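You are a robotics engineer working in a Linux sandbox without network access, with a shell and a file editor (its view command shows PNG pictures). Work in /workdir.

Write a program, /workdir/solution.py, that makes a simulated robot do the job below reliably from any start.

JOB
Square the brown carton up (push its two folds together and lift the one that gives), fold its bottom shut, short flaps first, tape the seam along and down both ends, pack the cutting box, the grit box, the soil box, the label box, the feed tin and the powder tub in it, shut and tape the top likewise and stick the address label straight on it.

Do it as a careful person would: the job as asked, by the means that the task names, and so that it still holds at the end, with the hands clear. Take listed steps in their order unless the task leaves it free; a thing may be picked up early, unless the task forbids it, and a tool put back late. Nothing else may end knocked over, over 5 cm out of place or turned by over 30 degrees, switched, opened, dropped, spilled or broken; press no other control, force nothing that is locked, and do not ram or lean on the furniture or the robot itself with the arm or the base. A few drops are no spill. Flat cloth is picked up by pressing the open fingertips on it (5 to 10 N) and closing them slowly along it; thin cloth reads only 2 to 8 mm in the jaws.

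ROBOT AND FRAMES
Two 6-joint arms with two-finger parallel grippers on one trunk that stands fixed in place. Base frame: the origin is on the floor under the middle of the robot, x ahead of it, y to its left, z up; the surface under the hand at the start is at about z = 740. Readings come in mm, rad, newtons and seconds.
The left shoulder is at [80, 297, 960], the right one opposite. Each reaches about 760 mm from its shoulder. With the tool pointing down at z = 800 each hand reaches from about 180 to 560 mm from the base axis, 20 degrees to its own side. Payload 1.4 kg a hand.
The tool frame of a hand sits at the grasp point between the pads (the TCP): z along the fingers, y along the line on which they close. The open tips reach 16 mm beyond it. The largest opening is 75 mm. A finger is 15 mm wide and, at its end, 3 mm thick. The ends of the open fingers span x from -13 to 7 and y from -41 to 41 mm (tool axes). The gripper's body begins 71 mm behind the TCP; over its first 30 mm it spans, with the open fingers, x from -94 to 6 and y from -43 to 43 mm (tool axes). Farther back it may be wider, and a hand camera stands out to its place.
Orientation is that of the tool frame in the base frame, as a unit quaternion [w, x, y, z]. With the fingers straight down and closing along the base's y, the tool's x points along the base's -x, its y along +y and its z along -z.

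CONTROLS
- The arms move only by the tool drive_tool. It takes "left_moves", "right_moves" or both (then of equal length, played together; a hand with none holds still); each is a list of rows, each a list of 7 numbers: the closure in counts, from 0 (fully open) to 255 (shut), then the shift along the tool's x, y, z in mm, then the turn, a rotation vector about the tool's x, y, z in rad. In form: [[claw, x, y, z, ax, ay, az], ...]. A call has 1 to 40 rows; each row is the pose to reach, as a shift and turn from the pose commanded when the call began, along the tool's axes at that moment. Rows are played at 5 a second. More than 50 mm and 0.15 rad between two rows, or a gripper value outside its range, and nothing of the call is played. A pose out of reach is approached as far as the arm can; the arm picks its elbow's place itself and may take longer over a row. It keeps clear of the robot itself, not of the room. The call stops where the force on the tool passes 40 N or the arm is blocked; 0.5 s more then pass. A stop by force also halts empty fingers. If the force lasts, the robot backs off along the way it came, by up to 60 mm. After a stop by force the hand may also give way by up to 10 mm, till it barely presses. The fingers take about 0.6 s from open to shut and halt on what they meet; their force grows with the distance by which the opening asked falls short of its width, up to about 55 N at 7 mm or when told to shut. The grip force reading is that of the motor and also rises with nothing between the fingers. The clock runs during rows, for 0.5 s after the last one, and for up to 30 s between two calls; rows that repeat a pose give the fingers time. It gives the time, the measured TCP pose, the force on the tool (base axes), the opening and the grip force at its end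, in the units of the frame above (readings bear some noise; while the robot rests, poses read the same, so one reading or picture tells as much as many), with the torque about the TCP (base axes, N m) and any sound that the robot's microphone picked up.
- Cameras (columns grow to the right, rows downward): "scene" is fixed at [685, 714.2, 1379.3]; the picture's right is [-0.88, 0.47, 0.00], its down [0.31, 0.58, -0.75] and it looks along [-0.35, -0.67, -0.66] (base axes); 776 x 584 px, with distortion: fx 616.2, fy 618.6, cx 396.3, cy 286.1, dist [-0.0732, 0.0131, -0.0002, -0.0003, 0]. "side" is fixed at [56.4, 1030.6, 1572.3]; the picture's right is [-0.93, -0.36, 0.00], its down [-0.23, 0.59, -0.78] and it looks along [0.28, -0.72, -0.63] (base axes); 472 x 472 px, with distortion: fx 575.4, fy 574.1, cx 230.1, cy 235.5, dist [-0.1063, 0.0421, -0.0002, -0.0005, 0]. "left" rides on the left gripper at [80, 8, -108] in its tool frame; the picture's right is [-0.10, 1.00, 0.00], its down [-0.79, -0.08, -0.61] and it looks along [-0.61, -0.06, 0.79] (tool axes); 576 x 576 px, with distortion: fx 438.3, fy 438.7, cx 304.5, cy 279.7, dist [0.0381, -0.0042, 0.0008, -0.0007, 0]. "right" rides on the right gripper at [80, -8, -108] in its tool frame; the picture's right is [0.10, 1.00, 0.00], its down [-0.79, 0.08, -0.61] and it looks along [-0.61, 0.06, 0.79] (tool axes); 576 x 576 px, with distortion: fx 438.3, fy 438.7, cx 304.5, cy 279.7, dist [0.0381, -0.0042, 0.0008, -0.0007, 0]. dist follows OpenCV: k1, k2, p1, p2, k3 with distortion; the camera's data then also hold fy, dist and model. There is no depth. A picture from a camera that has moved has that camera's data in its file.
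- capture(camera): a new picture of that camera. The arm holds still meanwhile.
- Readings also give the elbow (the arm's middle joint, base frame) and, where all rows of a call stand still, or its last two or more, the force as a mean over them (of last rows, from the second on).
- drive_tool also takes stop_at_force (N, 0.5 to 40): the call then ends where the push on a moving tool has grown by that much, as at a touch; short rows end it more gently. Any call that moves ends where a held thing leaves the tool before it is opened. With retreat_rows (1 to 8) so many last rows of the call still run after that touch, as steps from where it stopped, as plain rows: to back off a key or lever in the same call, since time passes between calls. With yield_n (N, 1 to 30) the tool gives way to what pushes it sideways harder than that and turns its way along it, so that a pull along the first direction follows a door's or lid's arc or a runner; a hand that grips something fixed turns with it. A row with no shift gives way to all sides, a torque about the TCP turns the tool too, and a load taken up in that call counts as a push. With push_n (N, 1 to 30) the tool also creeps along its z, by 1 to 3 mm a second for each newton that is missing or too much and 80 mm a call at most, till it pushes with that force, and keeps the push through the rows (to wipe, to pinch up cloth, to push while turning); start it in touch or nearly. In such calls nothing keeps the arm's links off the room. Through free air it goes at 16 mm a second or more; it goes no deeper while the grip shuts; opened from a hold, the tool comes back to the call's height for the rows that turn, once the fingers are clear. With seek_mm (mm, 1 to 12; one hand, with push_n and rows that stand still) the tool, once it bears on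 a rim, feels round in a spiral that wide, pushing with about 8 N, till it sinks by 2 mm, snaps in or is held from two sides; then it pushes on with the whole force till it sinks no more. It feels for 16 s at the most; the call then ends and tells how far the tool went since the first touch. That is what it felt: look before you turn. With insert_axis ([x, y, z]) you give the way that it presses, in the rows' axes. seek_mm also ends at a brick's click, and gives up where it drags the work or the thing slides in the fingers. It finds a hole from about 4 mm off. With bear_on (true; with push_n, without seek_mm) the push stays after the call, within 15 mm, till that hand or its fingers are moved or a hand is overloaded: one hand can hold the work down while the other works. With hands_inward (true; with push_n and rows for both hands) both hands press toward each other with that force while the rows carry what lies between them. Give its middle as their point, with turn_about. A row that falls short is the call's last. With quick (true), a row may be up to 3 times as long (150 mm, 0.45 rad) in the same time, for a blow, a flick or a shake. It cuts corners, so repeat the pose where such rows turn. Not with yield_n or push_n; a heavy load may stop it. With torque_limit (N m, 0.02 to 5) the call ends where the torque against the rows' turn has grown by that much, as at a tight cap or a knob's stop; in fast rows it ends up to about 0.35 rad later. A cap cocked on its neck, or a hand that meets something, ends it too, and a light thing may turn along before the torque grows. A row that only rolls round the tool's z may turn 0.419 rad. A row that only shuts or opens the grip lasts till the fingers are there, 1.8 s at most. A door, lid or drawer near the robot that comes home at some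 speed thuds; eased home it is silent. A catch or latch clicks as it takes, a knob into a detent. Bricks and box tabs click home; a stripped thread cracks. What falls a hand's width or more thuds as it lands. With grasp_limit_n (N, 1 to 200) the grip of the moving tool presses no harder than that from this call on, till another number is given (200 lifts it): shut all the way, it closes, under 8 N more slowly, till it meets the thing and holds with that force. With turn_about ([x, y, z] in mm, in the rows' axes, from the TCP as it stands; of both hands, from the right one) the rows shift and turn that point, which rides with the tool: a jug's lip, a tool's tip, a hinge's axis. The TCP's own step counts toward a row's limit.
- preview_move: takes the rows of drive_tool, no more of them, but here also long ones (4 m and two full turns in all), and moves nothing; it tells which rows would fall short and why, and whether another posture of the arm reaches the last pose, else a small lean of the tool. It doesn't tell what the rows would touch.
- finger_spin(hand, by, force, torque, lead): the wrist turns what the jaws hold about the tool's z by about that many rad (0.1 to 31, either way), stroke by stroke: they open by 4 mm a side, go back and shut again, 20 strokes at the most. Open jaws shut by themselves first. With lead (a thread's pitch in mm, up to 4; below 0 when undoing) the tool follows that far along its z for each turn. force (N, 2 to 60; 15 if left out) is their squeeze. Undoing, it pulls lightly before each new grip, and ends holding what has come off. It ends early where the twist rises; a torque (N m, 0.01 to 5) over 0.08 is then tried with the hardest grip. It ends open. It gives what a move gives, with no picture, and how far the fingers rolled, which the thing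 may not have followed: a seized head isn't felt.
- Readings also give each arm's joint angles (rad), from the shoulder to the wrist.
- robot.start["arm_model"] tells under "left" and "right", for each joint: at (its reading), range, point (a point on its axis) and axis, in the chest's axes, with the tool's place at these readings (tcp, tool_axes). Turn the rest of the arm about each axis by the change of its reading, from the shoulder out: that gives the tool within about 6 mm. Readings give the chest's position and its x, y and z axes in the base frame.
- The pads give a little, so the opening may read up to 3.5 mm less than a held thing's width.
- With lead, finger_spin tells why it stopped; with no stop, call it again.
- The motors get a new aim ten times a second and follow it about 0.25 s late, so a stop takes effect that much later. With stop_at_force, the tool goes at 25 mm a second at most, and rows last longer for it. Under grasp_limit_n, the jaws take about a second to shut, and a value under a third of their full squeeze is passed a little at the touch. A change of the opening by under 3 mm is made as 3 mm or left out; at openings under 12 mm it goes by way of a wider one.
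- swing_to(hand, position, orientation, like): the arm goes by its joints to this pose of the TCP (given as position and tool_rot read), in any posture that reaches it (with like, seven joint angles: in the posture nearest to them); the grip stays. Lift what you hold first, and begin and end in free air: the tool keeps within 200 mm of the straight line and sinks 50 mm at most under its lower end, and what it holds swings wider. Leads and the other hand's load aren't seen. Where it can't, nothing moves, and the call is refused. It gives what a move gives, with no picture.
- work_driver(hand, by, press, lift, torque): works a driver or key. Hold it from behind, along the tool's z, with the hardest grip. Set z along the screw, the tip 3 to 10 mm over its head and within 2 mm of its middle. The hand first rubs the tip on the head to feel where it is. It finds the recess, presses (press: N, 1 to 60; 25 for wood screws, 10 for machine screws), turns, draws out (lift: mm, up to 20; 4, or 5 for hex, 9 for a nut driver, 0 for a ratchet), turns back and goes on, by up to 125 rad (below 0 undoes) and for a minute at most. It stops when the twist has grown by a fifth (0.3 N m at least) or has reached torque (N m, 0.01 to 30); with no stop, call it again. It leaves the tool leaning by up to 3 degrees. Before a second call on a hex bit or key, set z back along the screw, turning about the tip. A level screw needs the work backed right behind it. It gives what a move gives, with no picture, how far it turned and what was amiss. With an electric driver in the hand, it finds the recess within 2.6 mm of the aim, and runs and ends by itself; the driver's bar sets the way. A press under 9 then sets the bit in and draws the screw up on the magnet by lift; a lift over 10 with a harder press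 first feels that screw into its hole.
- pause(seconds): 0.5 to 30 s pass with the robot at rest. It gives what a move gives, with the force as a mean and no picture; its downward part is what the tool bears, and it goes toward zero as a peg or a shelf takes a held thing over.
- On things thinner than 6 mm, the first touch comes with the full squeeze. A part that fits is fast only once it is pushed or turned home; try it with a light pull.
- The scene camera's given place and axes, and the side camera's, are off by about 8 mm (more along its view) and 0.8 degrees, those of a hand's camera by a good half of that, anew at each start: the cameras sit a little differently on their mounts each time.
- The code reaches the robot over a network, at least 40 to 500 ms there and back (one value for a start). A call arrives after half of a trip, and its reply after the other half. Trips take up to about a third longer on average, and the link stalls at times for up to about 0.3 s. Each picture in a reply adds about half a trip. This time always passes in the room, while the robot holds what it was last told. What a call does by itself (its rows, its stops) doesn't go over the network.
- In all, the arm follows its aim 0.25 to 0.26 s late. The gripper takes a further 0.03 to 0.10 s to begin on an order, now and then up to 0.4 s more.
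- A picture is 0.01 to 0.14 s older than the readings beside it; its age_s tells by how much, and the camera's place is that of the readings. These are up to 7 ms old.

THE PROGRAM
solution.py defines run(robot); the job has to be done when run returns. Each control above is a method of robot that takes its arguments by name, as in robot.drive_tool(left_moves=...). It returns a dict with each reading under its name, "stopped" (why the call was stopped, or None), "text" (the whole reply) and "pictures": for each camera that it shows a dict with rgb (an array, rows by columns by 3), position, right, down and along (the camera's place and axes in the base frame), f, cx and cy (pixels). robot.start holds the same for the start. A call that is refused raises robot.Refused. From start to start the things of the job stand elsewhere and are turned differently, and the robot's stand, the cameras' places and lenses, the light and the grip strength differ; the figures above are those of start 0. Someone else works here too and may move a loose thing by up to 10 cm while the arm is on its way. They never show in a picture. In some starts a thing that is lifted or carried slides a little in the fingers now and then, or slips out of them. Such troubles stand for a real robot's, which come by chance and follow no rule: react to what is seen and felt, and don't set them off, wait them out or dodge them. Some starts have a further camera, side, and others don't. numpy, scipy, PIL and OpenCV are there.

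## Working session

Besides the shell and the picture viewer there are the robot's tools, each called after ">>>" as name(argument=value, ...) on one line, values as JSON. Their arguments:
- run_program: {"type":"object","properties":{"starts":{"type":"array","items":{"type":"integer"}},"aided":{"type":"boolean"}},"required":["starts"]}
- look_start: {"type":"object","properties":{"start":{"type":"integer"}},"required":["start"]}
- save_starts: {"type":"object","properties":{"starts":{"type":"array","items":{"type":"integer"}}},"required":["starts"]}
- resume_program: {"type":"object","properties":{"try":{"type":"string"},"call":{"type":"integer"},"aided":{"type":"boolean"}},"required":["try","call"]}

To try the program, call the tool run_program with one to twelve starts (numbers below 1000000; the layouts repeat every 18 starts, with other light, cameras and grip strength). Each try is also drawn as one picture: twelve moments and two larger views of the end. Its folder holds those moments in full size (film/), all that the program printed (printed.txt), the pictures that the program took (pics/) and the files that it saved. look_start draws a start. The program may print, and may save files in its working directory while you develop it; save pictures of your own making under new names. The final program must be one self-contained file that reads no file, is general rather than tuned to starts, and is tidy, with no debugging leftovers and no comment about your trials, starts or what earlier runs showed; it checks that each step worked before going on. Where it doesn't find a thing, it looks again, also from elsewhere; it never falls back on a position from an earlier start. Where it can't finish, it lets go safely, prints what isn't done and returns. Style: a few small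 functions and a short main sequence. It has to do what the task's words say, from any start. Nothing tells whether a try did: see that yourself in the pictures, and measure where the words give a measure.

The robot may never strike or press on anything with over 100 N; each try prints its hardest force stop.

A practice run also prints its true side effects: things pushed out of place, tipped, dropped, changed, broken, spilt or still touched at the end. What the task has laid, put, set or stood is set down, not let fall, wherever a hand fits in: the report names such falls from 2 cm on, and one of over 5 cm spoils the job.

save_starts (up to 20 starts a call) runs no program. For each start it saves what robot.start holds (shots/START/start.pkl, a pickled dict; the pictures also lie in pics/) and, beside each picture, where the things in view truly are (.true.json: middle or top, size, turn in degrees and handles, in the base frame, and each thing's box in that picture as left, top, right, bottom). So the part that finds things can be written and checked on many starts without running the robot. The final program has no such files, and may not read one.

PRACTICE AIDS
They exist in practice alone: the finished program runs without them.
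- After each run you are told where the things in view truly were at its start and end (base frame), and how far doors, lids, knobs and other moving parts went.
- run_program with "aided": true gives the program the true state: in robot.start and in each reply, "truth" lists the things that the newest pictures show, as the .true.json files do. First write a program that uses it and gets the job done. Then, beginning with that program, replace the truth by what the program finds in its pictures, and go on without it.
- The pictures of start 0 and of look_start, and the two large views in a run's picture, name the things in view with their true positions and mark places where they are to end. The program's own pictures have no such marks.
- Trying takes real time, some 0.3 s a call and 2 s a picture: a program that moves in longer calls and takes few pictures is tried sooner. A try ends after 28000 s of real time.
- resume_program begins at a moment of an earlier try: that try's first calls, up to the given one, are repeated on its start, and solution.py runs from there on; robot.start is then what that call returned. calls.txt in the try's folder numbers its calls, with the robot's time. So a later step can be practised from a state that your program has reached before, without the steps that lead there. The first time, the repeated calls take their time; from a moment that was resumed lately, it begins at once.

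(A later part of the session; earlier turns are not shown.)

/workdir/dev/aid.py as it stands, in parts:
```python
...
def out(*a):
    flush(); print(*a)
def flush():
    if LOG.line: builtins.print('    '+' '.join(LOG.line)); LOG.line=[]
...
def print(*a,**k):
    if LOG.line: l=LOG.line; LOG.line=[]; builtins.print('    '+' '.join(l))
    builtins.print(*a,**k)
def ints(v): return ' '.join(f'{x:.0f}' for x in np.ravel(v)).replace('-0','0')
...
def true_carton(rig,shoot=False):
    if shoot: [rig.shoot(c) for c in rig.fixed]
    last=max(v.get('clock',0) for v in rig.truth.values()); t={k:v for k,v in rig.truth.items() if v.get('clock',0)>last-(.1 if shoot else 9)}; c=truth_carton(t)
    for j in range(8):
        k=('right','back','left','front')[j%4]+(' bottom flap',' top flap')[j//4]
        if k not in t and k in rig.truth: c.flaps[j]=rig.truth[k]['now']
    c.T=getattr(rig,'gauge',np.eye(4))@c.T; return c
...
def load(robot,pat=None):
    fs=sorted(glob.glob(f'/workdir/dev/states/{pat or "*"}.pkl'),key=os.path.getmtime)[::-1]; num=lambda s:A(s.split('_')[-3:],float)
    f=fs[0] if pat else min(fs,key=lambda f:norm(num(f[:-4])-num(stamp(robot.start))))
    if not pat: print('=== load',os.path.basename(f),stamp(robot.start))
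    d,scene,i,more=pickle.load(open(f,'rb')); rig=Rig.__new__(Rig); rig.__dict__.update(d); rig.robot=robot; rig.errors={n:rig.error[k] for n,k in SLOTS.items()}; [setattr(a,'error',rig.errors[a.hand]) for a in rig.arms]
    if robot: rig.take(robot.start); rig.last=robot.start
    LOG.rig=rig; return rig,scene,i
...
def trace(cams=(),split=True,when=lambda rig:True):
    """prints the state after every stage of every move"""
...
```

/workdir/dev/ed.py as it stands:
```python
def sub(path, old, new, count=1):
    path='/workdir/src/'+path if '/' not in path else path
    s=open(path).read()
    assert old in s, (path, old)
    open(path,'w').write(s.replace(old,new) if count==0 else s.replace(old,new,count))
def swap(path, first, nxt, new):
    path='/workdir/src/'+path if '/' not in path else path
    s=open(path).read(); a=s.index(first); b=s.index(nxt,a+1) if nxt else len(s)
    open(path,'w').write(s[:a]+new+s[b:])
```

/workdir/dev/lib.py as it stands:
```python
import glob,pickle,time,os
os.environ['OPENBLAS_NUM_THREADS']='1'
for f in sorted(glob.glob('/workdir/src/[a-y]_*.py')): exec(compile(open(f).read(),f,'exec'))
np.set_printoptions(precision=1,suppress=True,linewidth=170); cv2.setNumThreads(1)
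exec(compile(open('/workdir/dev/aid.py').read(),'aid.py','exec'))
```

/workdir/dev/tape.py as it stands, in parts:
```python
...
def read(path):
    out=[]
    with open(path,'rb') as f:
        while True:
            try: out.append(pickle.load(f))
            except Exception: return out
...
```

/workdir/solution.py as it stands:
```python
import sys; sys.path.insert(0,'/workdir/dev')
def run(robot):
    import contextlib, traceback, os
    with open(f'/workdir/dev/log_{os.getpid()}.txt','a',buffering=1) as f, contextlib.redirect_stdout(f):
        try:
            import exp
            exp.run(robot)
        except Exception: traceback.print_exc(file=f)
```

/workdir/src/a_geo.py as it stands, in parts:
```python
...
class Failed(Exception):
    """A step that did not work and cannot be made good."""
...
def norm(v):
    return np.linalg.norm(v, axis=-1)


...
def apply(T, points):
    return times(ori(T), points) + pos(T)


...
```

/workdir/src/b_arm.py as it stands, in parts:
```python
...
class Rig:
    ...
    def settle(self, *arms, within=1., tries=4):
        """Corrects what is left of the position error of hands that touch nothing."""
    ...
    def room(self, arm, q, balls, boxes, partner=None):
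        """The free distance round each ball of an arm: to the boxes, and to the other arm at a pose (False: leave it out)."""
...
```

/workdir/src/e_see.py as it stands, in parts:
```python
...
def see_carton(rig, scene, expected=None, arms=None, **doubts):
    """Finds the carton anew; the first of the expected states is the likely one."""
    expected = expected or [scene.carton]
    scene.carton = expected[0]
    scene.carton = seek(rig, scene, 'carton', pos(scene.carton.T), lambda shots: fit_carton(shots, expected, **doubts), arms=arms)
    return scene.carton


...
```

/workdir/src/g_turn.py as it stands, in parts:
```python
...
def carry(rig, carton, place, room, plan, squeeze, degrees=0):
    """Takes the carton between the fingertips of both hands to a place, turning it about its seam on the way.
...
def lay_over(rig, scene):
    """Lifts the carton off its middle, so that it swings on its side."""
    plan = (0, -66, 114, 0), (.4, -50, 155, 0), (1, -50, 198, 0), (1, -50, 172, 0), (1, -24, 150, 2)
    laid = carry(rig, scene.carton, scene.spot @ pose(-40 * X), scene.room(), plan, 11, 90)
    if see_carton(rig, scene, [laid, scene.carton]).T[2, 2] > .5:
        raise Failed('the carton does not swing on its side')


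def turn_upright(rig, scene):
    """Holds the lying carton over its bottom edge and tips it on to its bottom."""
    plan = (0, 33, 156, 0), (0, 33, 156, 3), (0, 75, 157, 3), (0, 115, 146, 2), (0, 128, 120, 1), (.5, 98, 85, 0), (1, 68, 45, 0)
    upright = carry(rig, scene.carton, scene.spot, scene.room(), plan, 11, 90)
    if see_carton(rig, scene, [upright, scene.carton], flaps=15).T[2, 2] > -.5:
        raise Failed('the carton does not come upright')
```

```bash
cd /workdir; cat src/f_square.py
```

```text
# ---------------------------------------------------------------- squaring up

TIP_CORNERS = A([(x, y, 16) for x in (-8, 6) for y in (-3, 3)], float)


def lying(fold, across, corner):
    """The carton on its long wall with its left fold at `fold`, opened to `corner`."""
    R = axes(np.cross(across, Z), across)
    return Carton(pose(fold + R @ (LENGTH / 2 * X + WIDTH / 2 * A([cos(corner), sin(corner), 0])), R), corner)


def folds(carton):
    """The left and the right fold of a lying carton."""
    half = LENGTH / 2 * X + WIDTH / 2 * A([cos(carton.corner), sin(carton.corner), 0])
    return apply(carton.T, -half), apply(carton.T, half)


def leading_edge(R, way):
    """The point of the shut fingertips that is foremost along a way."""
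    ahead = TIP_CORNERS @ times(R.swapaxes(-1, -2), way)[..., None]
    weights = np.exp(2 * (ahead - ahead.max(-2, keepdims=True)))
    return (weights * TIP_CORNERS).sum(-2) / weights.sum(-2)


def fingertip_path(rig, arm, stages, stiffness=1., partner=None, turns=ORIENTATIONS):
    """Poses for the shut fingertips through stages of (place, force, boxes, cost of each orientation)."""
    costs = []
    for i, (place, force, boxes, liking) in enumerate(stages):
        liking = liking + np.zeros(len(turns))
        cost, fair = liking + 100., liking < 25
        poses = placed(place, turns[fair], leading_edge(turns[fair], unit(force)))
        cost[fair] = liking[fair] + rig.strain(arm, poses, boxes, force, 0, False if partner is None else partner[i], TIP)
        costs.append(cost)
    turns, worst = smoothest(turns, costs, stiffness)
    note('cost', 'tip', worst)  # DEV
    return placed(A([s[0] for s in stages]), turns, leading_edge(turns, unit(A([s[1] for s in stages]))))


def pointing(direction, slack):
    return (angle(ORIENTATIONS[:, :, 2], direction) / slack) ** 2


def poking(way, height):
    """How ill each orientation suits a poke at a height, with the fingertips on the table."""
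    edge = times(ORIENTATIONS, leading_edge(ORIENTATIONS, way))
    rise = edge[:, 2] - (ORIENTATIONS[:, 2] @ TIP_CORNERS.T).min(-1)
    behind = edge @ way - (way @ ORIENTATIONS @ A([(x, y, 0) for x in (-17, 6) for y in (-6, 6)]).T).max(-1)
    return ((rise - height) / .7) ** 2 + np.maximum(0, 4 - behind) ** 2


def level_jaws(closing, leans):
    """Orientations that point down, close along the given level directions and lean round them."""
    closing = np.reshape(closing, (-1, 1, 3))
    z = times(rot(np.radians(leans)[:, None] * closing), -Z)
    return np.concatenate([axes(z, np.cross(way * closing, z)).reshape(-1, 3, 3) for way in (1, -1)])


def crowding(frames, points, room, need):
    """How badly points that ride on each of the frames lack free room round them."""
    low = apply(frames[:, None], A(points, float)) * (1, 1, 0) + (TABLE + 20) * Z
    return (np.maximum(0, need - clearance(low, room, table=False).min(1)) / 5) ** 2


def elbow_room(scene, room):
    """A place near the flat carton's own that is handy for the arms and leaves room at its folds."""
    flat, steps = scene.carton, A(list(itertools.product(range(-130, 91, 10), range(-180, 91, 10), range(-12, 33, 4))), float)
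    frames = pose(pos(flat.T) + steps * (1, 1, 0), turn(Z, steps[:, 2]) @ ori(flat.T))
    x, y, yaw = frames[:, 0, 3], frames[:, 1, 3], heading(-frames[:, :3, 2])
    cost = norm(steps / (60, 60, 15)) + (np.maximum(0, np.abs(x - 395) - 25) / 35) ** 2 + (np.maximum(0, np.abs(y + 155) - 20) / 18) ** 2
    cost += (np.maximum(0, np.abs(yaw + 3) - 5) / 6) ** 2 + (np.maximum(0, 85 - scene.on_table(pos(frames))) / 8) ** 2
    edge = rim(A([205, 137]))[:, [0, 2, 1]]
    best = np.argsort(cost)[:1500]
    cost, frames = cost[best], frames[best]
    cost += crowding(frames, edge, room, 16) + crowding(between(flat.T, frames, np.full(len(best), .5)), edge, room, 4)
    cost += crowding(frames, [(a, 0, b) for a in (-225, 225) for b in (-30, 0, 30)], room, 28)
    return flat.but(T=frames[cost.argmin()])


def drag(rig, flat, goal, room):
    """Slides the flat carton with two spread fingertips on its middle."""
    arm, boxes = rig.right, room + flat.panels()
    frames = between(flat.T, goal.T, (0, .5, 1))
    turns = level_jaws(times(turn(Z, np.arange(-60, 61, 20)), flat.T[:3, 0] * (1, 1, 0)), np.arange(-30, 31, 10))
    paths = frames[:, None] @ inv(flat.T) @ placed(pos(flat.T) * (1, 1, 0) + (TABLE + 13) * Z, turns, TIP)
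    costs = sum(rig.strain(arm, T, room, -10 * Z, 70, point=TIP) for T in paths) + (angle(turns[:, :, 2], -Z) / 30) ** 2
    path = paths[:, costs.argmin()]
    arm.width, arm.point = 70, TIP
    rig.travel(arm, moved(path[0], 25 * Z), boxes)
    pull = 4 * unit(pos(goal.T) - pos(flat.T)) - 10 * Z
    rig.move({arm: path[[0, 0, 1, 2, 2]]}, {arm: [0 * Z, -10 * Z, pull, pull, 0 * Z]}, speed=50)
    rig.move({arm: moved(path[2], 40 * Z)})


JAWS = 58.


def pocket(carton):
    """The right hand's pose at the right fold: one pad behind it and, once it has risen, the other fingertip on the upper wall."""
    across, corner = carton.T[:3, 0], carton.corner
    lean = np.interp(corner, (45, 80), (18, 25))
    drop = np.interp(corner, (6, 22), (9, JAWS * sin(lean)))
    back = np.tan(np.radians(min(lean, 90 - corner)))
    tip = folds(carton)[1] + (CARD - drop) * Z + (CARD * sin(corner) - drop * back) * across
    return placed(tip, axes(-sin(lean) * across - cos(lean) * Z, np.cross(across, Z)), (-1, -JAWS / 2, 16))


def touch_table(rig, paths):
    """Lowers the fingertips from just over the table until they bear on it; tells how far below their aims that was."""
    rig.settle(*paths, within=1.5, tries=2)
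    rig.move(paths, dict.fromkeys(paths, -3 * Z), speed=25, rest=2)
    return [arm.aim[2, 3] - arm.T[2, 3] for arm in paths]


def on_table(T, width):
    """The pose lowered or raised until the fingertips just touch the table."""
    corners = TIP_CORNERS + np.sign(TIP_CORNERS) * Y * width / 2
    return moved(T, (TABLE - apply(T, corners)[:, 2].min()) * Z)


def opening_plan(rig, carton, room, squeeze):
    """The carton's stages from its present corner to past square, and each hand's poses and forces."""
    left, right = rig.arms
    across, steps = carton.T[:3, 0], A([2, 6, 11, 20, 34, 48, 62, 75, 88, 100])
    corners = np.r_[carton.corner, steps[steps > carton.corner + 3]]
    stages = [lying(folds(carton)[0] - 5 * across, across, c) for c in corners]
    near, far = np.moveaxis(A([folds(c) for c in stages]), 1, 0)
    push, hold = (np.interp(corners, steps, table)[:, None] for table in
                  ((squeeze, squeeze, 16, 11, 9, 7, 6, 5, 4, 3), (0, 0, 0, 0, 1, 2, 3, 4, 5, 7)))
    push = push * unit(near - far) - hold * times(turn(-np.cross(Z, across), corners), across)
    resist = -(push @ across)[:, None] * across - np.interp(corners, (11, 34), (7, 3))[:, None] * Z
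    stop = fingertip_path(rig, left, [(near[0], resist[0], room + stages[k].panels(), poking(across, 3.5)) for k in (0, -1)], 1000)[0]
    left.width, left.point, right.width, right.point = 0, leading_edge(ori(stop), across), JAWS, TIP
    lifted = A([pocket(c) for c in stages])
    lifted[0] = on_table(lifted[0], JAWS) if carton.corner < 4 else lifted[0]
    return stages, {left: A([on_table(stop, 0)] * len(stages)), right: lifted}, {left: resist, right: push}


def at_stage(table, index):
    return {arm: rows[index] for arm, rows in table.items()}


def meet_folds(rig, carton, paths, boxes):
    """Sets the fingertips down beside both folds and brings them in touch; corrects the paths by where the table is felt."""
    left, right = rig.arms
    across = carton.T[:3, 0]
    downs = {left: moved(paths[left][0], -3 * across), right: moved(paths[right][0], 14 * across)}
    for arm, T in downs.items():
        rig.travel(arm, moved(T, 30 * Z), boxes)
    rig.move({arm: moved(T, 9 * Z) for arm, T in downs.items()}, speed=60)
    low = rig.arms if carton.corner < 4 else [left]
    for arm, depth in zip(low, touch_table(rig, {arm: moved(downs[arm], -2 * Z) for arm in low})):
        paths[arm] = moved(paths[arm], (-2 - depth + 1.5 * (arm is right)) * Z)
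    rig.move({right: moved(paths[right][0], 13 * across)}, {right: 0 * Z}, speed=20)
    rig.settle(right, tries=2)
    rig.move(at_stage(paths, 0), {left: 2 * across - 3 * Z, right: -2 * across}, speed=25)


def shove(rig, carton, distance):
    """While the right hand holds the carton open, the left comes off the table and pushes it to the right."""
    left, right = rig.arms
    across = carton.T[:3, 0]
    steps = A([(-12, 1), (-16, 22), (-6, 22), (distance - 6, 22)])
    rig.move({right: right.aim, left: left.aim}, {right: -8 * Z, left: 0 * Z})
    rig.move({left: moved(left.aim, steps[:, :1] * across + steps[:, 1:] * Z), right: moved(right.aim, A([[0], [0], [0], [distance]]) * across)},
             {left: A([[0], [0], [0], [3]]) * across}, speed=50)
    rig.move({left: moved(left.aim, 30 * Z - 50 * across), right: right.aim}, {left: 0 * Z, right: -10 * Z - across}, speed=70)
    return carton.but(T=moved(carton.T, distance * across))


def open_up(rig, carton, room, squeeze):
    """Pushes the folds together and lifts the right one until the carton is past square. Gives None if it does not follow."""
    left, right = rig.arms
    stages, paths, forces = opening_plan(rig, carton, room, squeeze)
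    across, done = carton.T[:3, 0], 0
    meet_folds(rig, carton, paths, room + carton.panels())
    for corner in (carton.corner, 34, 62, 88, 100):
        upto = sum(c.corner <= corner for c in stages)
        if upto > done:
            stopped = rig.move(at_stage(paths, slice(done, upto)), at_stage(forces, slice(done, upto)), speed=30 if corner < 40 else 50)
            ahead, done = right.ahead @ unit(forces[right][upto - 1]), upto
            note('ahead', corner, ahead)  # DEV
            if stopped or abs(ahead) > 26:
                if ahead < 0:
                    rig.move(at_stage(paths, np.arange(done)[::-1]), {arm: 5 * unit(f[0]) for arm, f in forces.items()}, speed=60)
                rig.move({arm: moved(arm.aim, A([[0], [50]]) * Z - 20 * arm.side * across) for arm in rig.arms}, dict.fromkeys(rig.arms, 0 * Z), speed=60)
                return None
    opened = shove(rig, stages[-1], np.clip(stages[-1].T[1, 3] + 125, 0, 120))
    rig.travel(left, moved(left.aim, 130 * Z - 110 * across - 40 * X), room + opened.panels())
    return opened


def set_creases(rig, carton, room, seconds):
    """With the right fold between the fingers, leans the carton well past square, holds it there and lets it spring back."""
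    arm = rig.right
    start, across = folds(carton)[0], unit(carton.T[:3, 0] * [1, 1, 0])
    stages = [lying(start, across, c) for c in np.r_[np.linspace(carton.corner, 135, 4), np.linspace(135, 91, 4)[1:]]]
    forces = -A([9, 8, 6, 4, 3, 2, 0])[:, None] * Z
    path = A([pocket(c) for c in stages])
    if not arm.force.any():
        arm.width, arm.point = JAWS, TIP
        rig.travel(arm, moved(path[0], 20 * (across + Z)), room + carton.panels())
        rig.move({arm: path[0]}, speed=40)
    rig.move({arm: path[:4]}, {arm: forces[:4]}, speed=60)
    rig.wait(seconds)
    rig.move({arm: path[4:]}, {arm: forces[4:]}, speed=60)
    rig.move({arm: moved(path[-1], A([12 * Z + 8 * across, 45 * (Z + across)]))})
    return stages[-1].but(corner=90.)


def lay_ready(rig, scene):
    """Drags the flat carton to where the hands can get at its folds."""
    for slack in (6, 12, 20):
        goal = elbow_room(scene, scene.room())
        if norm(pos(goal.T) - pos(scene.carton.T)) < 25 and apart(ori(goal.T), ori(scene.carton.T)) < slack:
            return
        drag(rig, scene.carton, goal, scene.room())
        see_carton(rig, scene, [goal])


def see_lying(rig, scene, likely):
    """The lying carton, whether it has stayed open or sunk back."""
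    fold, across = folds(scene.carton)[0], scene.carton.T[:3, 0]
    return see_carton(rig, scene, [likely, lying(fold, across, 10.), lying(fold, across, 45.)], corner=20)


def square_up(rig, scene):
    see_carton(rig, scene)
    for squeeze in (26, 28, 30, 30, 30, 30, 30):
        carton = scene.carton
        if carton.corner < 4:
            lay_ready(rig, scene)
        opened = carton if carton.corner > 79 else open_up(rig, scene.carton, scene.room(), squeeze)
        if opened:
            scene.carton = set_creases(rig, opened, scene.room(), np.clip((90 - carton.corner) / 3, .5, 4))
        if see_lying(rig, scene, scene.carton.but(corner=85.) if opened else scene.carton).corner > 86:
            return
    raise Failed('the carton does not stay square')
```

```bash
cd /workdir; cat src/j_pack.py src/k_label.py
```

```text
# ---------------------------------------------------------------- packing

# The places in the carton: away from the robot, and along the seam.
GOODS = {'powder tub': (17, -93), 'label box': (-4, 26), 'feed tin': (54, -49),
         'soil box': (-52, -69), 'cutting box': (-57, 34), 'grit box': (53, 25)}


def spins(item):
    """The turns that leave an item as it is."""
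    return pose(R=turn(Z, np.arange(0, 360, 20 if item.half[0] == item.half[1] else 180)))


def grips(item):
    """Hand poses in an item's frame, and how ill each suits."""
    length, width, height = item.half
    ways = A(list(itertools.product(np.r_[-56, -48, -42, -36, -30:31:10], np.unique(A([-1, -.5, 0, .5, 1]) * (length - 12) * (length > width)))))
    points = ways[:, 1:] * X + max(height - 12, 5) * Z
    return placed(points, turn(Y, ways[:, 0]) @ DOWN, (-1, 0, 7)), norm(ways / (50, 40)) ** 2


def reach_costs(rig, arm, poses, boxes, width):
    return rig.strain(arm, poses.reshape(-1, 4, 4), boxes, width=width, partner=False, point=BEYOND).reshape(poses.shape[:-2])


def open_for(item):
    return min(75, 2 * item.half[1] + 30)


def table_holds(rig, arm, item, frames, room, rolls=(0,)):
    """For an item at each of the frames and each grip: the best hand pose and its cost."""
    rolls = np.repeat(rolls, len(spins(item)))
    stances = np.resize(spins(item), (len(rolls), 4, 4)) @ placed(5 * Z, turn(X, rolls), 5 * Z)
    poses = (frames[:, None] @ stances)[:, None] @ grips(item)[0][:, None]
    costs = np.maximum(*[reach_costs(rig, arm, moved(poses, lift * Z), room, open_for(item)) for lift in (0, 55)]) + (rolls / 8) ** 2
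    return np.take_along_axis(poses, costs.argmin(2)[..., None, None, None], 2)[:, :, 0], costs.min(2)


def shaft(carton):
    """Thick walls round the inside of the open carton."""
    return [box(carton.wall(k) @ pose((15 - CARD / 2, 0, np.sign(carton.T[2, 2]) * FLAP / 2)), (30, (WIDTH, LENGTH)[k % 2], HEIGHT + FLAP))
            for k in range(4)]


def packing_paths(rig, arm, item, carton, boxes):
    """For each grip the best way down between the flaps to the item's place, and its cost."""
    (across, along), (_, width, height), frame = GOODS[item.name], item.half, level_frame(carton)
    side, rolls, (holds, dislike) = np.sign(across), A([0, 9, 18]), grips(item)
    edge = (across - side * width, along, TABLE + 9)
    rests = frame @ placed(A(edge), turn(Y, -side * rolls), (-side * width, 0, -height)) @ pose(R=turn(Z, 90))
    finals = (rests[:, None] @ spins(item)).reshape(-1, 4, 4) @ holds[:, None]
    sides, ends = boxes + shaft(carton)[1::2], shaft(carton)[::2]
    costs = sum(reach_costs(rig, arm, finals, near, 2 * width + 8) for near in (sides, ends)) + np.repeat(rolls / 18, len(spins(item)))
    picks = np.argsort(costs, axis=1)[:, :2]
    finals, costs = np.take_along_axis(finals, picks[..., None, None], 1), np.take_along_axis(costs, picks, 1)
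    lifts, shifts, leans = A([(220, 1, 1), (145, 1, .6), (85, 1, .2), (46, 0, 0), (0, 0, 0)]).T[..., None]
    outward = np.cross(unit(pos(frame) - (60, 300 * arm.side, 0)), Z)
    paths = A([pose(pos(finals)[:, :, None] + lifts * Z + shifts * times(ori(frame), (-.4 * across, shift, 0)),
                    rot(np.radians(lean * leans) * outward) @ ori(finals)[:, :, None]) for shift in (-20, 0, 20) for lean in (0, 25)])
    paths = np.moveaxis(paths, 0, 1).reshape(len(holds), -1, 5, 4, 4)
    costs = np.tile(costs, 6) + reach_costs(rig, arm, paths[:, :, :3], sides + ends, 2 * width + 8).max(2) + np.repeat([0, .3] * 3, 2)
    return paths[np.arange(len(holds)), costs.argmin(1)], costs.min(1) + dislike


def spare_places(scene, item, keep_off, near, count):
    """Free places for an item on the table, those nearest to a point first, and how cramped they are."""
    spots = A(list(itertools.product(range(200, 681, 20), range(-100, 501, 20), (0,) if len(spins(item)) > 2 else (0, 45, 90, 135))), float)
    frames = flat_pose(spots, item.T[2, 3])
    points = apply(frames[:, None], rim(item.half))
    cramped = (np.maximum(0, 26 - clearance(points, scene.boxes(item.name), table=False).min(1)) / 8) ** 2
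    cramped += (np.maximum(0, -clearance(points, keep_off, table=False).min(1)) / 4) ** 2 + (np.maximum(0, -scene.on_table(points).min(1)) / 4) ** 2
    cramped += norm(pos(frames) - near) / 200
    best = np.argsort(cramped)[:count // len(spins(item))]
    return frames[best], cramped[best]


def table_takes(rig, item, boxes):
    return {arm: table_holds(rig, arm, item, item.T[None], boxes, (0, -9, 9, -17, 17)) for arm in rig.arms}


def plan_shift(rig, scene, item, takes, keep_off, near, inward=None):
    """An arm, its grip and its path to a spare place, from where the item is easy to take again or to pack."""
    frames, cramped = spare_places(scene, item, keep_off, near, 200)
    puts, options = {arm: table_holds(rig, arm, item, frames, scene.boxes(item.name)) for arm in rig.arms}, []
    onward = np.min([(puts[arm][1] + (inward[arm] if inward else grips(item)[1])).min(1) for arm in rig.arms], axis=0)
    for arm, (poses, costs) in takes.items():
        total = costs + puts[arm][1] + (onward + cramped)[:, None] + grips(item)[1]
        i, k = np.unravel_index(total.argmin(), total.shape)
        path = moved(puts[arm][0][i, k], A([[55], [1]]) * Z)
        options.append(Record(cost=total[i, k] + 4, arm=arm, grip=inv(item.T) @ poses[0, k], path=path, place=frames[i]))
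    return min(options, key=lambda o: o.cost)


def plan_packing(rig, scene, item):
    """An arm, its grip and its path into the carton, or else to a place from where the item can be packed."""
    takes, options, inward = table_takes(rig, item, scene.boxes(item.name)), [], {}
    for arm, (poses, costs) in takes.items():
        paths, inward[arm] = packing_paths(rig, arm, item, scene.carton, scene.room(item.name) + scene.packed)
        k = (costs[0] + inward[arm]).argmin()
        options.append(Record(cost=costs[0, k] + inward[arm][k], arm=arm, grip=inv(item.T) @ poses[0, k], path=paths[k], place=None))
    if min(o.cost for o in options) > 13:
        options.append(plan_shift(rig, scene, item, takes, [], pos(scene.carton.T), inward))
    return min(options, key=lambda o: o.cost)


def packed_box(item, carton):
    across, along = GOODS[item.name]
    return box(level_frame(carton) @ pose((across, along, TABLE + 8 + item.half[2]), turn(Z, 90)), 2 * item.half - 8)


def easiest(rig, scene, names):
    """The item that is easiest to take, with a liking for the order of the names."""
    def cost(item):
        return min((table_holds(rig, arm, item, item.T[None], scene.boxes(item.name), (0, -17, 17))[1][0] + grips(item)[1]).min()
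                   for arm in rig.arms) + 2 * names.index(item.name)
    return min((scene.things[name] for name in names), key=cost)


def grasp(rig, scene, arm, name, grip, width, force):
    """Takes a thing with the hand at a pose in its frame, if it is still in its place; otherwise finds it anew."""
    item = scene.things[name]
    arm.width, arm.point = min(75, width + 30), np.zeros(3)
    rig.travel(arm, moved(item.T @ grip, 55 * Z), scene.boxes(), rest=1)
    seen = refit([rig.shoot(arm.hand)], item)
    if seen and norm(pos(seen.T) - pos(item.T)) < 12 and apart(ori(seen.T), ori(item.T)) < 10:
        item.T = between(item.T, seen.T, .7)
        rig.move({arm: moved(item.T @ grip, 28 * Z)}, speed=80)
        rig.settle(arm, within=1.5, tries=2)
        rig.move({arm: item.T @ grip}, speed=50)
        rig.settle(arm, within=2, tries=1)
        rig.grip(arm, 0, grasp_limit_n=force)
        note('grip', name, arm.opening, width)  # DEV
        arm.least, arm.hold = width - 9, grip
        if abs(arm.opening - width) < 7:
            return True
        rig.grip(arm, min(75, width + 30), grasp_limit_n=200)
        rig.move({arm: moved(arm.aim, 55 * Z)})
    see_thing(rig, scene, name)
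    return False


def ease_down(rig, arm, goal):
    """Lowers what is held; if it lands on a neighbour, feels round for the gap."""
    rig.move({arm: moved(goal, 12 * Z)}, speed=40, rest=1)
    for bearing in range(0, 720, 80):
        height = arm.T[2, 3] - goal[2, 3]
        if height < 19:
            break
        note('feel', round(height))  # DEV
        rig.move({arm: moved(goal, (height - 12) * Z + times(turn(Z, bearing), (8 + bearing / 60) * X))}, speed=40, rest=1)
    rig.move({arm: moved(arm.aim, (max(goal[2, 3], arm.T[2, 3] - 19) - arm.aim[2, 3]) * Z)}, speed=40, rest=1)


def transfer(rig, scene, item, plan):
    """Takes an item and sets it down at the end of the plan's path."""
    arm, (length, width, height) = plan.arm, item.half
    note('cost', item.name[:4] + arm.hand[0] + ('' if plan.place is None else '>'), plan.cost)  # DEV
    if not grasp(rig, scene, arm, item.name, plan.grip, 2 * width, 9):
        return
    arm.load = [(*apply(inv(plan.grip), x * (length - width) * X), np.hypot(width, height)) for x in (-1, 0, 1)]
    rig.move({arm: moved(arm.aim, 55 * Z)}, speed=100)
    rig.travel(arm, plan.path[0], scene.boxes(item.name), speed=170)
    if plan.place is None:
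        rig.move({arm: plan.path[:-2]}, speed=90)
    rig.move({arm: plan.path[-2]}, speed=60)
    rig.settle(arm, within=2, tries=2)
    ease_down(rig, arm, plan.path[-1])
    arm.load = []
    rig.grip(arm, 2 * width + 8, grasp_limit_n=200)
    rig.move({arm: plan.path[-2::-1]}, speed=90)
    if plan.place is None:
        scene.packed.append(packed_box(scene.things.pop(item.name), scene.carton))
    else:
        item.T = plan.place


def pack(rig, scene):
    bring(rig, scene, 22)
    for _ in range(24):
        names = [name for name in GOODS if name in scene.things]
        if not names:
            return
        item = easiest(rig, scene, names)
        plan = plan_packing(rig, scene, item)
        park(rig, rig.other(plan.arm), scene.boxes())
        transfer(rig, scene, item, plan)
        see_carton(rig, scene, shift=40, flaps=10)
    raise Failed('not all goods are packed')


def working_zone(scene, goal):
    """Boxes round where the carton and the hands will pass."""
    flat = [box(T, (450, 200, 300)) for T in between(scene.carton.T, goal.T, (.5, 1))] + [box(goal.T, (510, 200, 120))]
    return flat + [box(scene.spot @ pose((x, y, TABLE)), (across, along, 200)) for x, y, across, along in ((-35, 0, 330, 290), (0, -5, 94, 354))]


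def make_room(rig, scene):
    """Lays the gun ready and moves goods out of the carton's way."""
    fixed = scene.room(GUN, *GOODS)
    scene.spot = work_spot(scene, fixed)
    zone = working_zone(scene, elbow_room(scene, fixed))
    shift_gun(rig, scene, handy_place(rig, scene, zone))
    park(rig, rig.right, scene.boxes())
    for _ in range(8):
        names = [name for name, item in scene.things.items() if name in GOODS and clearance(apply(item.T, rim(item.half)), zone, False).min() < -10]
        if not names:
            return
        item = easiest(rig, scene, names)
        plan = plan_shift(rig, scene, item, table_takes(rig, item, scene.boxes(item.name)), zone, pos(item.T))
        if norm(pos(plan.place) - pos(item.T)) < 15:
            return
        transfer(rig, scene, item, plan)


# ---------------------------------------------------------------- the address label
# Its frame lies in its middle: x from the end that juts out of the feeder along its length, z up.

BITE = (13 - LABEL[0] / 2) * X
PICKING = A([(-35, 0, 0), (0, 0, 0), (0, 0, 8), (-12, 0, 30), (-40, 0, 60), (-70, 0, 90)], float)
LAYING = A([(10, 60, 14), (9, 38, 14), (2, 22, 22), (-3, 14, 26)], float)       # run, rise and the hand's pitch


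def label_grip(pitch, slant):
    """The hand's pose in the label's frame, with one finger over and one under its free end."""
    return placed(BITE, turn(Z, slant) @ turn(Y, pitch) @ axes(X, Y), TIP)


def picking_path(rig, scene):
    """The hand's poses that pinch the label and draw it off the feeder, and their slant to it."""
    ways = A(list(itertools.product(range(20, 41, 3), range(-24, 25, 6))), float)
    label = scene.things[FEEDER].T @ LABEL_AT
    paths, body = label @ pose(PICKING)[:, None] @ label_grip(*ways.T), box(label @ pose((30, 0, -40)), (110, 120, 75))
    costs = reach_costs(rig, rig.right, paths, scene.room(FEEDER) + [body], 30).max(0) + norm((ways - (25, 0)) / (8, 10)) ** 2
    note('cost', 'pick', costs.min(), ways[costs.argmin()])  # DEV
    return paths[:, costs.argmin()], ways[costs.argmin(), 1]


def label_place(frame):
    """Where the label belongs on a carton that stands at a level frame: along the middle of the far long flap."""
    return frame @ pose((FLAP / 2, 0, TABLE + HEIGHT + CARD), turn(Z, 90.))


def laying_path(place, slant):
    """The hand's poses that let the label's drooping end touch first and then lower the rest."""
    return place[..., None, :, :] @ pose(LAYING[:, :1] * X + LAYING[:, 1:2] * Z) @ label_grip(LAYING[:, 2], slant)


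def labelling_spot(rig, scene):
    """A place for the carton that is clear of the hand at the feeder and handy for laying the label."""
    path, slant = picking_path(rig, scene)
    spots = A(list(itertools.product(range(340, 461, 15), range(-30, 121, 15), range(92, 114, 7))), float)
    frames, balls = flat_pose(spots - (0, 0, 90), 0), rig.right.balls(30)
    hand = apply(inv(frames)[:, None, None], ball_centres('right', joints('right', path)[0], balls))
    free = (clearance(hand, [box(pose(TABLE * Z), (180, 250, 210))], table=False) - balls[:, 4]).min((1, 2))
    cost = reach_costs(rig, rig.right, laying_path(label_place(frames), slant), scene.room(), 0).max(1) + (np.maximum(0, 25 - free) / 6) ** 2
    cost += crowding(frames, rim(A([90, 160])), scene.room(), 25) + (np.maximum(0, 95 - scene.on_table(pos(frames))) / 8) ** 2
    cost += norm((spots - (390, 20, 100)) / (50, 60, 15)) ** 2
    note('cost', 'lay', cost.min(), spots[cost.argmin()])  # DEV
    return frames[cost.argmin()]


def take_label(rig, scene):
    arm = rig.right
    see_thing(rig, scene, FEEDER)
    path, slant = picking_path(rig, scene)
    arm.width, arm.point = 30, TIP
    rig.travel(arm, path[0], scene.boxes())
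    rig.settle(arm)
    rig.move({arm: path[1]}, speed=40)
    rig.settle(arm, tries=2)
    rig.move({arm: path[2]}, widths={arm: 0}, rest=4)
    rig.move({arm: path[3:]}, speed=50)
    arm.load, arm.least = [(0, 0, 60, 40), (0, 0, 95, 40)], -9
    return slant


def label_in_hand(rig, scene, slant):
    """How the label lies in the fingers, against how it should."""
    due = rig.right.T @ inv(label_grip(0., slant))

    def finder(shots):
        numbers, quality = fit(shots, lambda n: [outline('white', due @ placed(BITE, turn(Y, n[:, 3]), BITE) @ flat_pose(n, 0), LABEL, 5)],
                               (0, 0, 0, 11), (12, 20, 14, 14), (1, 1, 1, 1), (7, 4, 2.5, 1.6), (6, 12, 8, 8))
        note('label', numbers, quality, shots)  # DEV
        return Record(T=flat_pose(numbers, 0)) if quality > .2 else None
    return seek(rig, scene, 'address label', pos(due), finder, arms=[rig.left], distance=330).T


def dab(rig, arm, R, points, stay=False):
    """Presses the fingertips on each of the points."""
    path = placed(np.repeat(points, 3, 0) + np.tile([8, 0, 8], len(points))[:, None] * Z, R, TIP)
    forces = np.tile([0, -7, 0], len(points))[:, None] * Z
    rig.move({arm: path[:len(path) - stay]}, {arm: forces[:len(path) - stay]}, speed=60)


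def stick_label(rig, scene, slant):
    """Lays the label down; the left hand presses it on while the right lets go."""
    left, right = rig.arms
    place, boxes = label_place(level_frame(scene.carton)), scene.boxes()
    rig.travel(right, laying_path(place, slant)[0], boxes, speed=120)
    rig.settle(right)
    path = laying_path(place @ inv(label_in_hand(rig, scene, slant)), slant)
    right.load = []
    for T in path:
        rig.move({right: T}, speed=30)
        rig.settle(right, tries=2)
    spots = apply(place, np.linspace(47, -47, 7)[:, None] * X)
    turns = level_jaws(place[:3, 1], np.arange(-40, 41, 10))
    left.width, left.point = 38, TIP
    costs = sum(rig.strain(left, placed(p, turns, TIP), boxes, -7 * Z) for p in spots[[0, 3]]) + (angle(turns[:, :, 2], -Z) / 20) ** 2
    R = turns[costs.argmin()]
    rig.travel(left, placed(spots[0] + 25 * Z, R, TIP), boxes)
    dab(rig, left, R, spots[:4], stay=True)
    rig.move({right: path[-1]}, widths={right: 8}, rest=3)
    rig.move({right: moved(path[-1], A([-25 * place[:3, 0], 35 * Z - 60 * place[:3, 0]]))}, speed=30)
    park(rig, right, boxes)
    dab(rig, left, R, spots[3:])
    rig.move({left: moved(left.aim, 50 * Z)})


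def label_carton(rig, scene):
    bring(rig, scene, 15)
    stick_label(rig, scene, take_label(rig, scene))
    place = label_place(level_frame(see_carton(rig, scene, shift=40)))

    def finder(shots):
        numbers, quality = fit(shots, lambda n: [outline('white', place @ flat_pose(n, 0), LABEL, 5)], (0, 0, 0), (60, 60, 45), (1, 1, 1))
        note('label', numbers, quality, shots)  # DEV
        return Record(shift=norm(numbers[:2]), turn=abs(numbers[2])) if quality > .2 else None
    off = seek(rig, scene, 'label on the carton', pos(place), finder, arms=[rig.left], distance=330)
    if off.shift > 20 or off.turn > 8:
        raise Failed(f'the label sits {off.shift:.0f} mm and {off.turn:.0f} degrees off')


def put_gun_back(rig, scene):
    """Moves the carton over to where it is to be labelled and the gun to its own place."""
    handy, scene.things[GUN].T = scene.things[GUN].T, scene.home
    scene.spot = labelling_spot(rig, scene)
    scene.things[GUN].T = handy
    bring(rig, scene, 15)
    shift_gun(rig, scene, scene.home)
```

```bash
cd /workdir; cat > dev/build.py <<'E'
import glob,re,sys
s=''.join(open(f).read() for f in sorted(glob.glob('/workdir/src/[a-y]_*.py')))
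if 'dev' not in sys.argv: s=''.join(l for l in s.splitlines(True) if not l.rstrip().endswith('# DEV'))
s=re.sub(r'\n+(# -{20,} )',r'\n\n\n\1',s).rstrip()+'\n'
open(sys.argv[1] if len(sys.argv)>1 else '/workdir/solution.py','w').write(s); print(len(s.splitlines()),'lines')
E
cp solution.py dev/stub.py; cp -r src /tmp/src_ctx12
cd dev; python - <<'E'
from ed import *
swap('g_turn.py','def turn_upright',None,'''def turn_upright(rig, scene):
    """Lifts the lying carton low by its open end, so that it swings on to its bottom."""
    plan = (0, -31, 52, 0), (.3, -25, 85, 0), (.7, -32, 112, 0), (1, -36, 100, 0), (1, -36, 84, 1)
    upright = carry(rig, scene.carton, scene.spot, scene.room(), plan, 10, 90)
    if see_carton(rig, scene, [upright, scene.carton], flaps=15).T[2, 2] > -.5:
        raise Failed('the carton does not come upright')
''')
E
cat > exp.py <<'E'
from lib import *
import lib
def run(robot):
    rig,scene,i=load(robot)
    def b(s,tag,*arms):
        t=true_carton(s); F=scene.spot; out(f'x{(inv(F)@t.T)[0,3]:.0f} z{t.T[2,3]-740:.0f} tilt{np.degrees(np.arctan2((inv(F)@t.T)[0,2],t.T[2,2])):.0f} '+' '.join(ints(apply(inv(t.T),apply(a.T,TIP))[1:])+' e'+ints(ori(F).T@a.ahead) +';' for a in arms))
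    lib.brief=b
    lay_over(rig,scene)
    trace([],when=lambda r:norm(r.left.force)>3)
    turn_upright(rig,scene)
    flush()
E
rm -f log*
```

```text
(no output)
```

>>> resume_program(try="098_start5", call=273, aided=true)

```text
start 5: the program ran to its end; ended at 624 s after 51 calls; force stops 0; side effects: none; picture: runs/101_start5/film.png
truly, at the start (base frame, mm): brown carton middle [450.0, -51.0, 742.0], turned -115.0 degrees; cutting box middle [375.0, 316.0, 760.0], turned -102.0 degrees; brown carton inside top [410.0, -32.0, 828.0], turned -115.0 degrees; grit box middle [418.0, 154.0, 759.0], turned 144.0 degrees; soil box middle [567.0, 254.0, 760.0], turned 174.0 degrees; label box middle [483.0, 375.0, 752.0], turned -17.0 degrees; feed tin middle [619.0, 29.0, 759.0], turned 3.0 degrees; powder tub middle [556.0, 147.0, 760.0], turned 39.0 degrees; address label middle [745.0, -257.0, 815.0], turned -80.0 degrees; brown carton back bottom flap middle [293.0, -165.0, 752.0], turned to 0.0 degrees (shut 90.0, open 0.0); brown carton front bottom flap middle [365.0, -11.0, 742.0], turned to 0.0 degrees (shut 90.0, open 0.0); brown carton right bottom flap middle [282.0, -198.0, 745.0], turned to -0.0 degrees (shut 90.0, open 0.0); brown carton left bottom flap middle [384.0, 19.0, 749.0], turned to 0.0 degrees (shut 90.0, open 0.0); brown carton back wall middle [378.0, -205.0, 752.0], turned to 178.0 degrees (shut 90.0, open 0.0); brown carton right wall middle [363.0, -237.0, 745.0], turned to 2.0 degrees (shut 90.0, open 0.0); brown carton left wall middle [465.0, -19.0, 749.0], turned to 2.0 degrees (shut 90.0, open 0.0)
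truly, at the end (base frame, mm): brown carton middle [544.0, 43.0, 811.0], turned -43.0 degrees; cutting box middle [375.0, 316.0, 760.0], turned -102.0 degrees; grit box middle [418.0, 155.0, 759.0], turned 145.0 degrees; soil box middle [567.0, 254.0, 760.0], turned 174.0 degrees; label box middle [483.0, 375.0, 752.0], turned -17.0 degrees; feed tin middle [452.0, 242.0, 759.0], turned 63.0 degrees; powder tub middle [556.0, 147.0, 760.0], turned 39.0 degrees; address label middle [745.0, -257.0, 815.0], turned -80.0 degrees; brown carton left top flap middle [405.0, 52.0, 919.0], turned to 0.9 degrees (shut 90.0, open 0.0); brown carton back top flap middle [433.0, -91.0, 903.0], turned to 0.9 degrees (shut 90.0, open 0.0); brown carton left wall middle [394.0, 62.0, 831.0], turned to 92.1 degrees (shut 90.0, open 0.0); brown carton back wall middle [422.0, -81.0, 811.0], turned to 87.9 degrees (shut 90.0, open 0.0); brown carton front top flap middle [554.0, 32.0, 904.0], turned to 0.9 degrees (shut 90.0, open 0.0); brown carton left bottom flap middle [419.0, 38.0, 777.0], turned to 89.9 degrees (shut 90.0, open 0.0); brown carton right top flap middle [582.0, -110.0, 880.0], turned to 0.0 degrees (shut 90.0, open 0.0); brown carton back bottom flap middle [445.0, -43.0, 761.0], turned to 90.2 degrees (shut 90.0, open 0.0)
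truly, parts that move: brown carton back bottom flap turns from 90 (shut) to 0 (open) degrees: 0 at the start, 0 to 90.3 on the way, 90.2 at the end; brown carton front bottom flap turns from 90 (shut) to 0 (open) degrees: 0 at the start, 0 to 90.3 on the way, 90.3 at the end; brown carton right bottom flap turns from 90 (shut) to 0 (open) degrees: -0 at the start, -0 to 91.5 on the way, 89.9 at the end; brown carton left bottom flap turns from 90 (shut) to 0 (open) degrees: 0 at the start, 0 to 91.7 on the way, 89.9 at the end; brown carton back wall turns from 90 (shut) to 0 (open) degrees: 178 at the start, 87.9 to 178 on the way, 87.9 at the end; brown carton right wall turns from 90 (shut) to 0 (open) degrees: 2 at the start, 2 to 92.1 on the way, 92.1 at the end; brown carton left wall turns from 90 (shut) to 0 (open) degrees: 2 at the start, 2 to 92.1 on the way, 92.1 at the end; brown carton right top flap turns from 90 (shut) to 0 (open) degrees: -0 at the start, -0 to -0 on the way, 0 at the end
```

```bash
cd /workdir; cat dev/log*.txt | cut -c1-330
```

```text
=== load 05-1048_5_273_550.80_290.9_500.2.pkl 550.80_290.8_500.2
  c292 at 376 -90 h140 k92 f[90 90 90 90 0 1 1 1] | guess 10 1 0 r2 | seen 3 0 0 r0 k0 q68/4
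x-28 z131 tilt91 36 -21 e-2 1 17; 34 -14 e23 10 17;
x-20 z155 tilt95 33 -18 e-3 2 18; 31 -11 e22 9 17;
x-8 z149 tilt91 36 -21 e-4 1 20; 35 -13 e24 9 20;
x-8 z132 tilt90 35 -22 e-3 5 16; 41 -14 e24 13 16;
x73 z95 tilt176 117 12 e-4 9 1; 95 -4 e11 -15 11;
x73 z95 tilt176 114 -25 e-3 8 14; 92 -30 e12 -8 11;
  c324 at 471 -17 h138 k92 f[90 90 90 90 0 1 1 1] | guess -59 -43 -19 r9 | seen 3 -5 -19 r9 k0 f[-10 3 8 -11] q43/4
```

View /workdir/runs/101_start5/film.png

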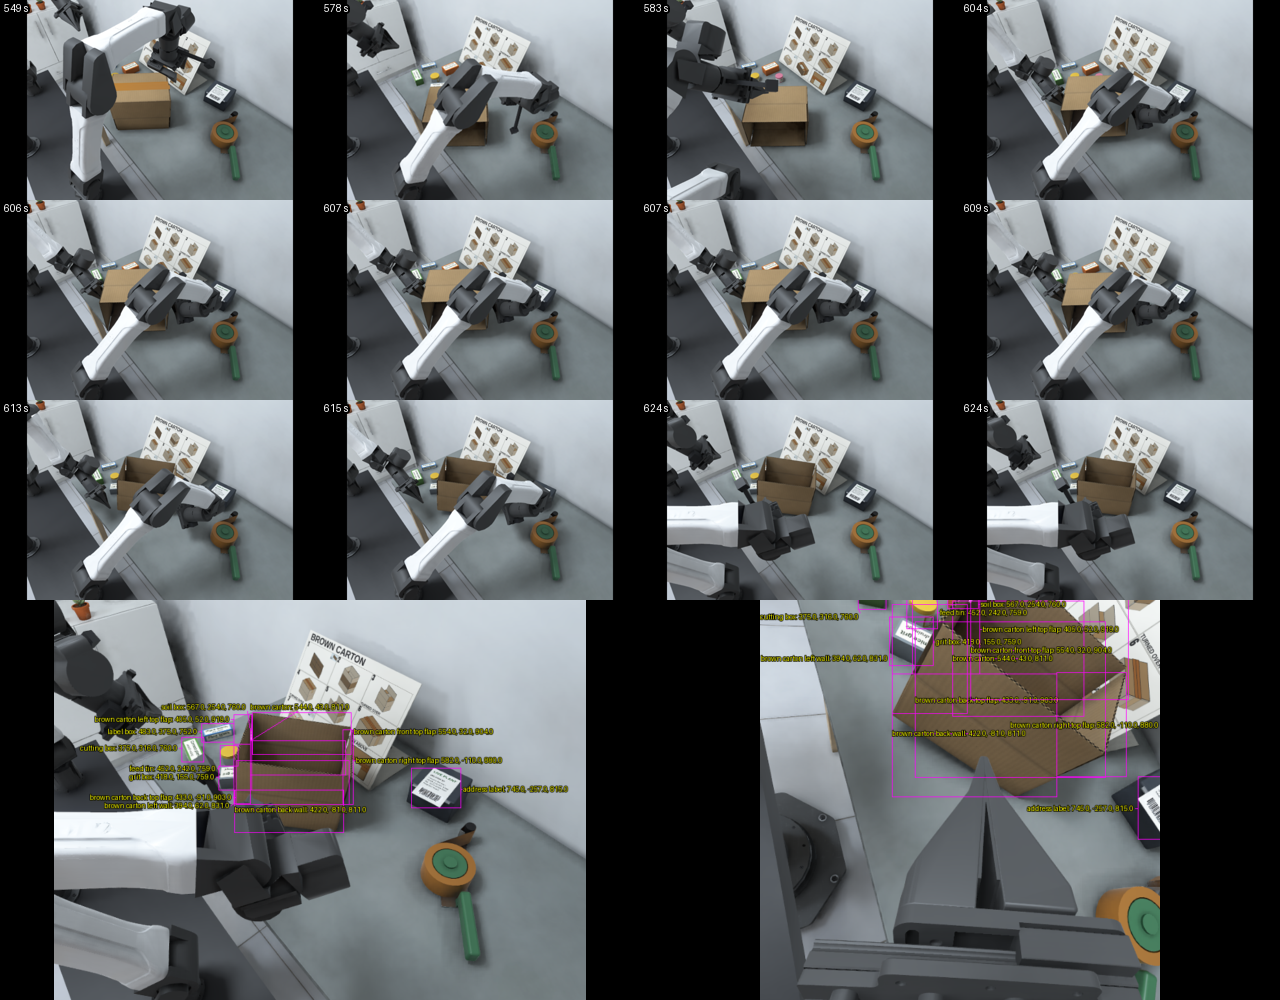

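```bash
cd /workdir/dev; python - <<'E'
from ed import *
sub('g_turn.py','plan = (0, -31, 52, 0), (.3, -25, 85, 0), (.7, -32, 112, 0), (1, -36, 100, 0), (1, -36, 84, 1)','plan = (0, -47, 52, 0), (.3, -35, 72, 0), (.7, -32, 112, 0), (1, -36, 96, 0), (1, -36, 70, 0)')
sub('g_turn.py','''speed=50)
    rig.settle(*rig.arms, within=4, tries=2)
''','''speed=50)
        rig.settle(*rig.arms, within=5, tries=1)
''')
E
sed -i 's/when=lambda r:norm(r.left.force)>3)/when=lambda r:norm(r.left.force)>3); rig.move=rig.move/' exp.py; rm -f log*
```

```text
(no output)
```

>>> resume_program(try="098_start5", call=273, aided=true)

```text
start 5: the program ran to its end; ended at 631 s after 56 calls; force stops 0; side effects: none; picture: runs/102_start5/film.png
truly, at the start (base frame, mm): brown carton middle [450.0, -51.0, 742.0], turned -115.0 degrees; cutting box middle [375.0, 316.0, 760.0], turned -102.0 degrees; brown carton inside top [410.0, -32.0, 828.0], turned -115.0 degrees; grit box middle [418.0, 154.0, 759.0], turned 144.0 degrees; soil box middle [567.0, 254.0, 760.0], turned 174.0 degrees; label box middle [483.0, 375.0, 752.0], turned -17.0 degrees; feed tin middle [619.0, 29.0, 759.0], turned 3.0 degrees; powder tub middle [556.0, 147.0, 760.0], turned 39.0 degrees; address label middle [745.0, -257.0, 815.0], turned -80.0 degrees; brown carton back bottom flap middle [293.0, -165.0, 752.0], turned to 0.0 degrees (shut 90.0, open 0.0); brown carton front bottom flap middle [365.0, -11.0, 742.0], turned to 0.0 degrees (shut 90.0, open 0.0); brown carton right bottom flap middle [282.0, -198.0, 745.0], turned to -0.0 degrees (shut 90.0, open 0.0); brown carton left bottom flap middle [384.0, 19.0, 749.0], turned to 0.0 degrees (shut 90.0, open 0.0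); brown carton back wall middle [378.0, -205.0, 752.0], turned to 178.0 degrees (shut 90.0, open 0.0); brown carton right wall middle [363.0, -237.0, 745.0], turned to 2.0 degrees (shut 90.0, open 0.0); brown carton left wall middle [465.0, -19.0, 749.0], turned to 2.0 degrees (shut 90.0, open 0.0)
truly, at the end (base frame, mm): brown carton middle [470.0, 15.0, 792.0], turned -36.0 degrees; cutting box middle [375.0, 316.0, 760.0], turned -102.0 degrees; brown carton inside top [419.0, -56.0, 748.0], turned -36.0 degrees; grit box middle [418.0, 154.0, 759.0], turned 144.0 degrees; soil box middle [567.0, 254.0, 760.0], turned 174.0 degrees; label box middle [483.0, 375.0, 752.0], turned -17.0 degrees; feed tin middle [452.0, 242.0, 759.0], turned 63.0 degrees; powder tub middle [556.0, 147.0, 760.0], turned 39.0 degrees; address label middle [745.0, -257.0, 815.0], turned -80.0 degrees; brown carton left top flap middle [318.0, 16.0, 882.0], turned to 1.4 degrees (shut 90.0, open 0.0); brown carton back top flap middle [364.0, -123.0, 886.0], turned to 0.7 degrees (shut 90.0, open 0.0); brown carton front top flap middle [469.0, 14.0, 886.0], turned to 0.9 degrees (shut 90.0, open 0.0); brown carton left wall middle [317.0, 17.0, 792.0], turned to 92.1 degrees (shut 90.0, open 0.0); brown carton back wall middle [364.0, -123.0, 792.0], turned to 87.9 degrees (shut 90.0, open 0.0); brown carton right top flap middle [516.0, -125.0, 882.0], turned to -0.0 degrees (shut 90.0, open 0.0); brown carton left bottom flap middle [352.0, -10.0, 746.0], turned to 89.8 degrees (shut 90.0, open 0.0)
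truly, parts that move: brown carton back bottom flap turns from 90 (shut) to 0 (open) degrees: 0 at the start, 0 to 90.3 on the way, 90 at the end; brown carton front bottom flap turns from 90 (shut) to 0 (open) degrees: 0 at the start, 0 to 90.3 on the way, 90.2 at the end; brown carton right bottom flap turns from 90 (shut) to 0 (open) degrees: -0 at the start, -0 to 91.5 on the way, 89.8 at the end; brown carton left bottom flap turns from 90 (shut) to 0 (open) degrees: 0 at the start, 0 to 91.7 on the way, 89.8 at the end; brown carton back wall turns from 90 (shut) to 0 (open) degrees: 178 at the start, 87.9 to 178 on the way, 87.9 at the end; brown carton right wall turns from 90 (shut) to 0 (open) degrees: 2 at the start, 2 to 92.1 on the way, 92.1 at the end; brown carton left wall turns from 90 (shut) to 0 (open) degrees: 2 at the start, 2 to 92.1 on the way, 92.1 at the end; brown carton right top flap turns from 90 (shut) to 0 (open) degrees: -0 at the start, -0 to -0 on the way, -0 at the end
```

```bash
cd /workdir; cat dev/log*.txt | cut -c1-330
```

```text
=== load 05-1048_5_273_550.80_290.9_500.2.pkl 550.80_290.8_500.2
  c294 at 325 -70 h143 k92 f[90 90 90 90 0 0 2 1] | guess 60 -20 0 r5 | seen 2 -1 0 r1 k0 q69/4
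    tip:32 <295 left hand the arm would meet the robot's body>
x-22 z107 tilt109 45 -46 e1 1 -3; 39 -28 e25 11 21;
x-12 z83 tilt-177 31 -48 e1 -1 -1; 36 -22 e22 8 19;
x-3 z71 tilt-176 32 -45 e0 -6 6; 33 -18 e13 0 14;
x-5 z57 tilt-176 37 -41 e-5 -15 25; 33 -13 e9 -8 10;
x1 z52 tilt180 29 -3 e-5 18 -17; 40 -16 e15 10 4;
x1 z52 tilt180 25 -42 e-3 6 -3; 38 -49 e21 3 12;
  c329 at 405 -52 h145 k92 f[90 90 90 90 0 1 1 1] | guess 7 -8 0 r7 | seen 2 0 0 r0 k-0 f[1 1 2 0] q68/4
```

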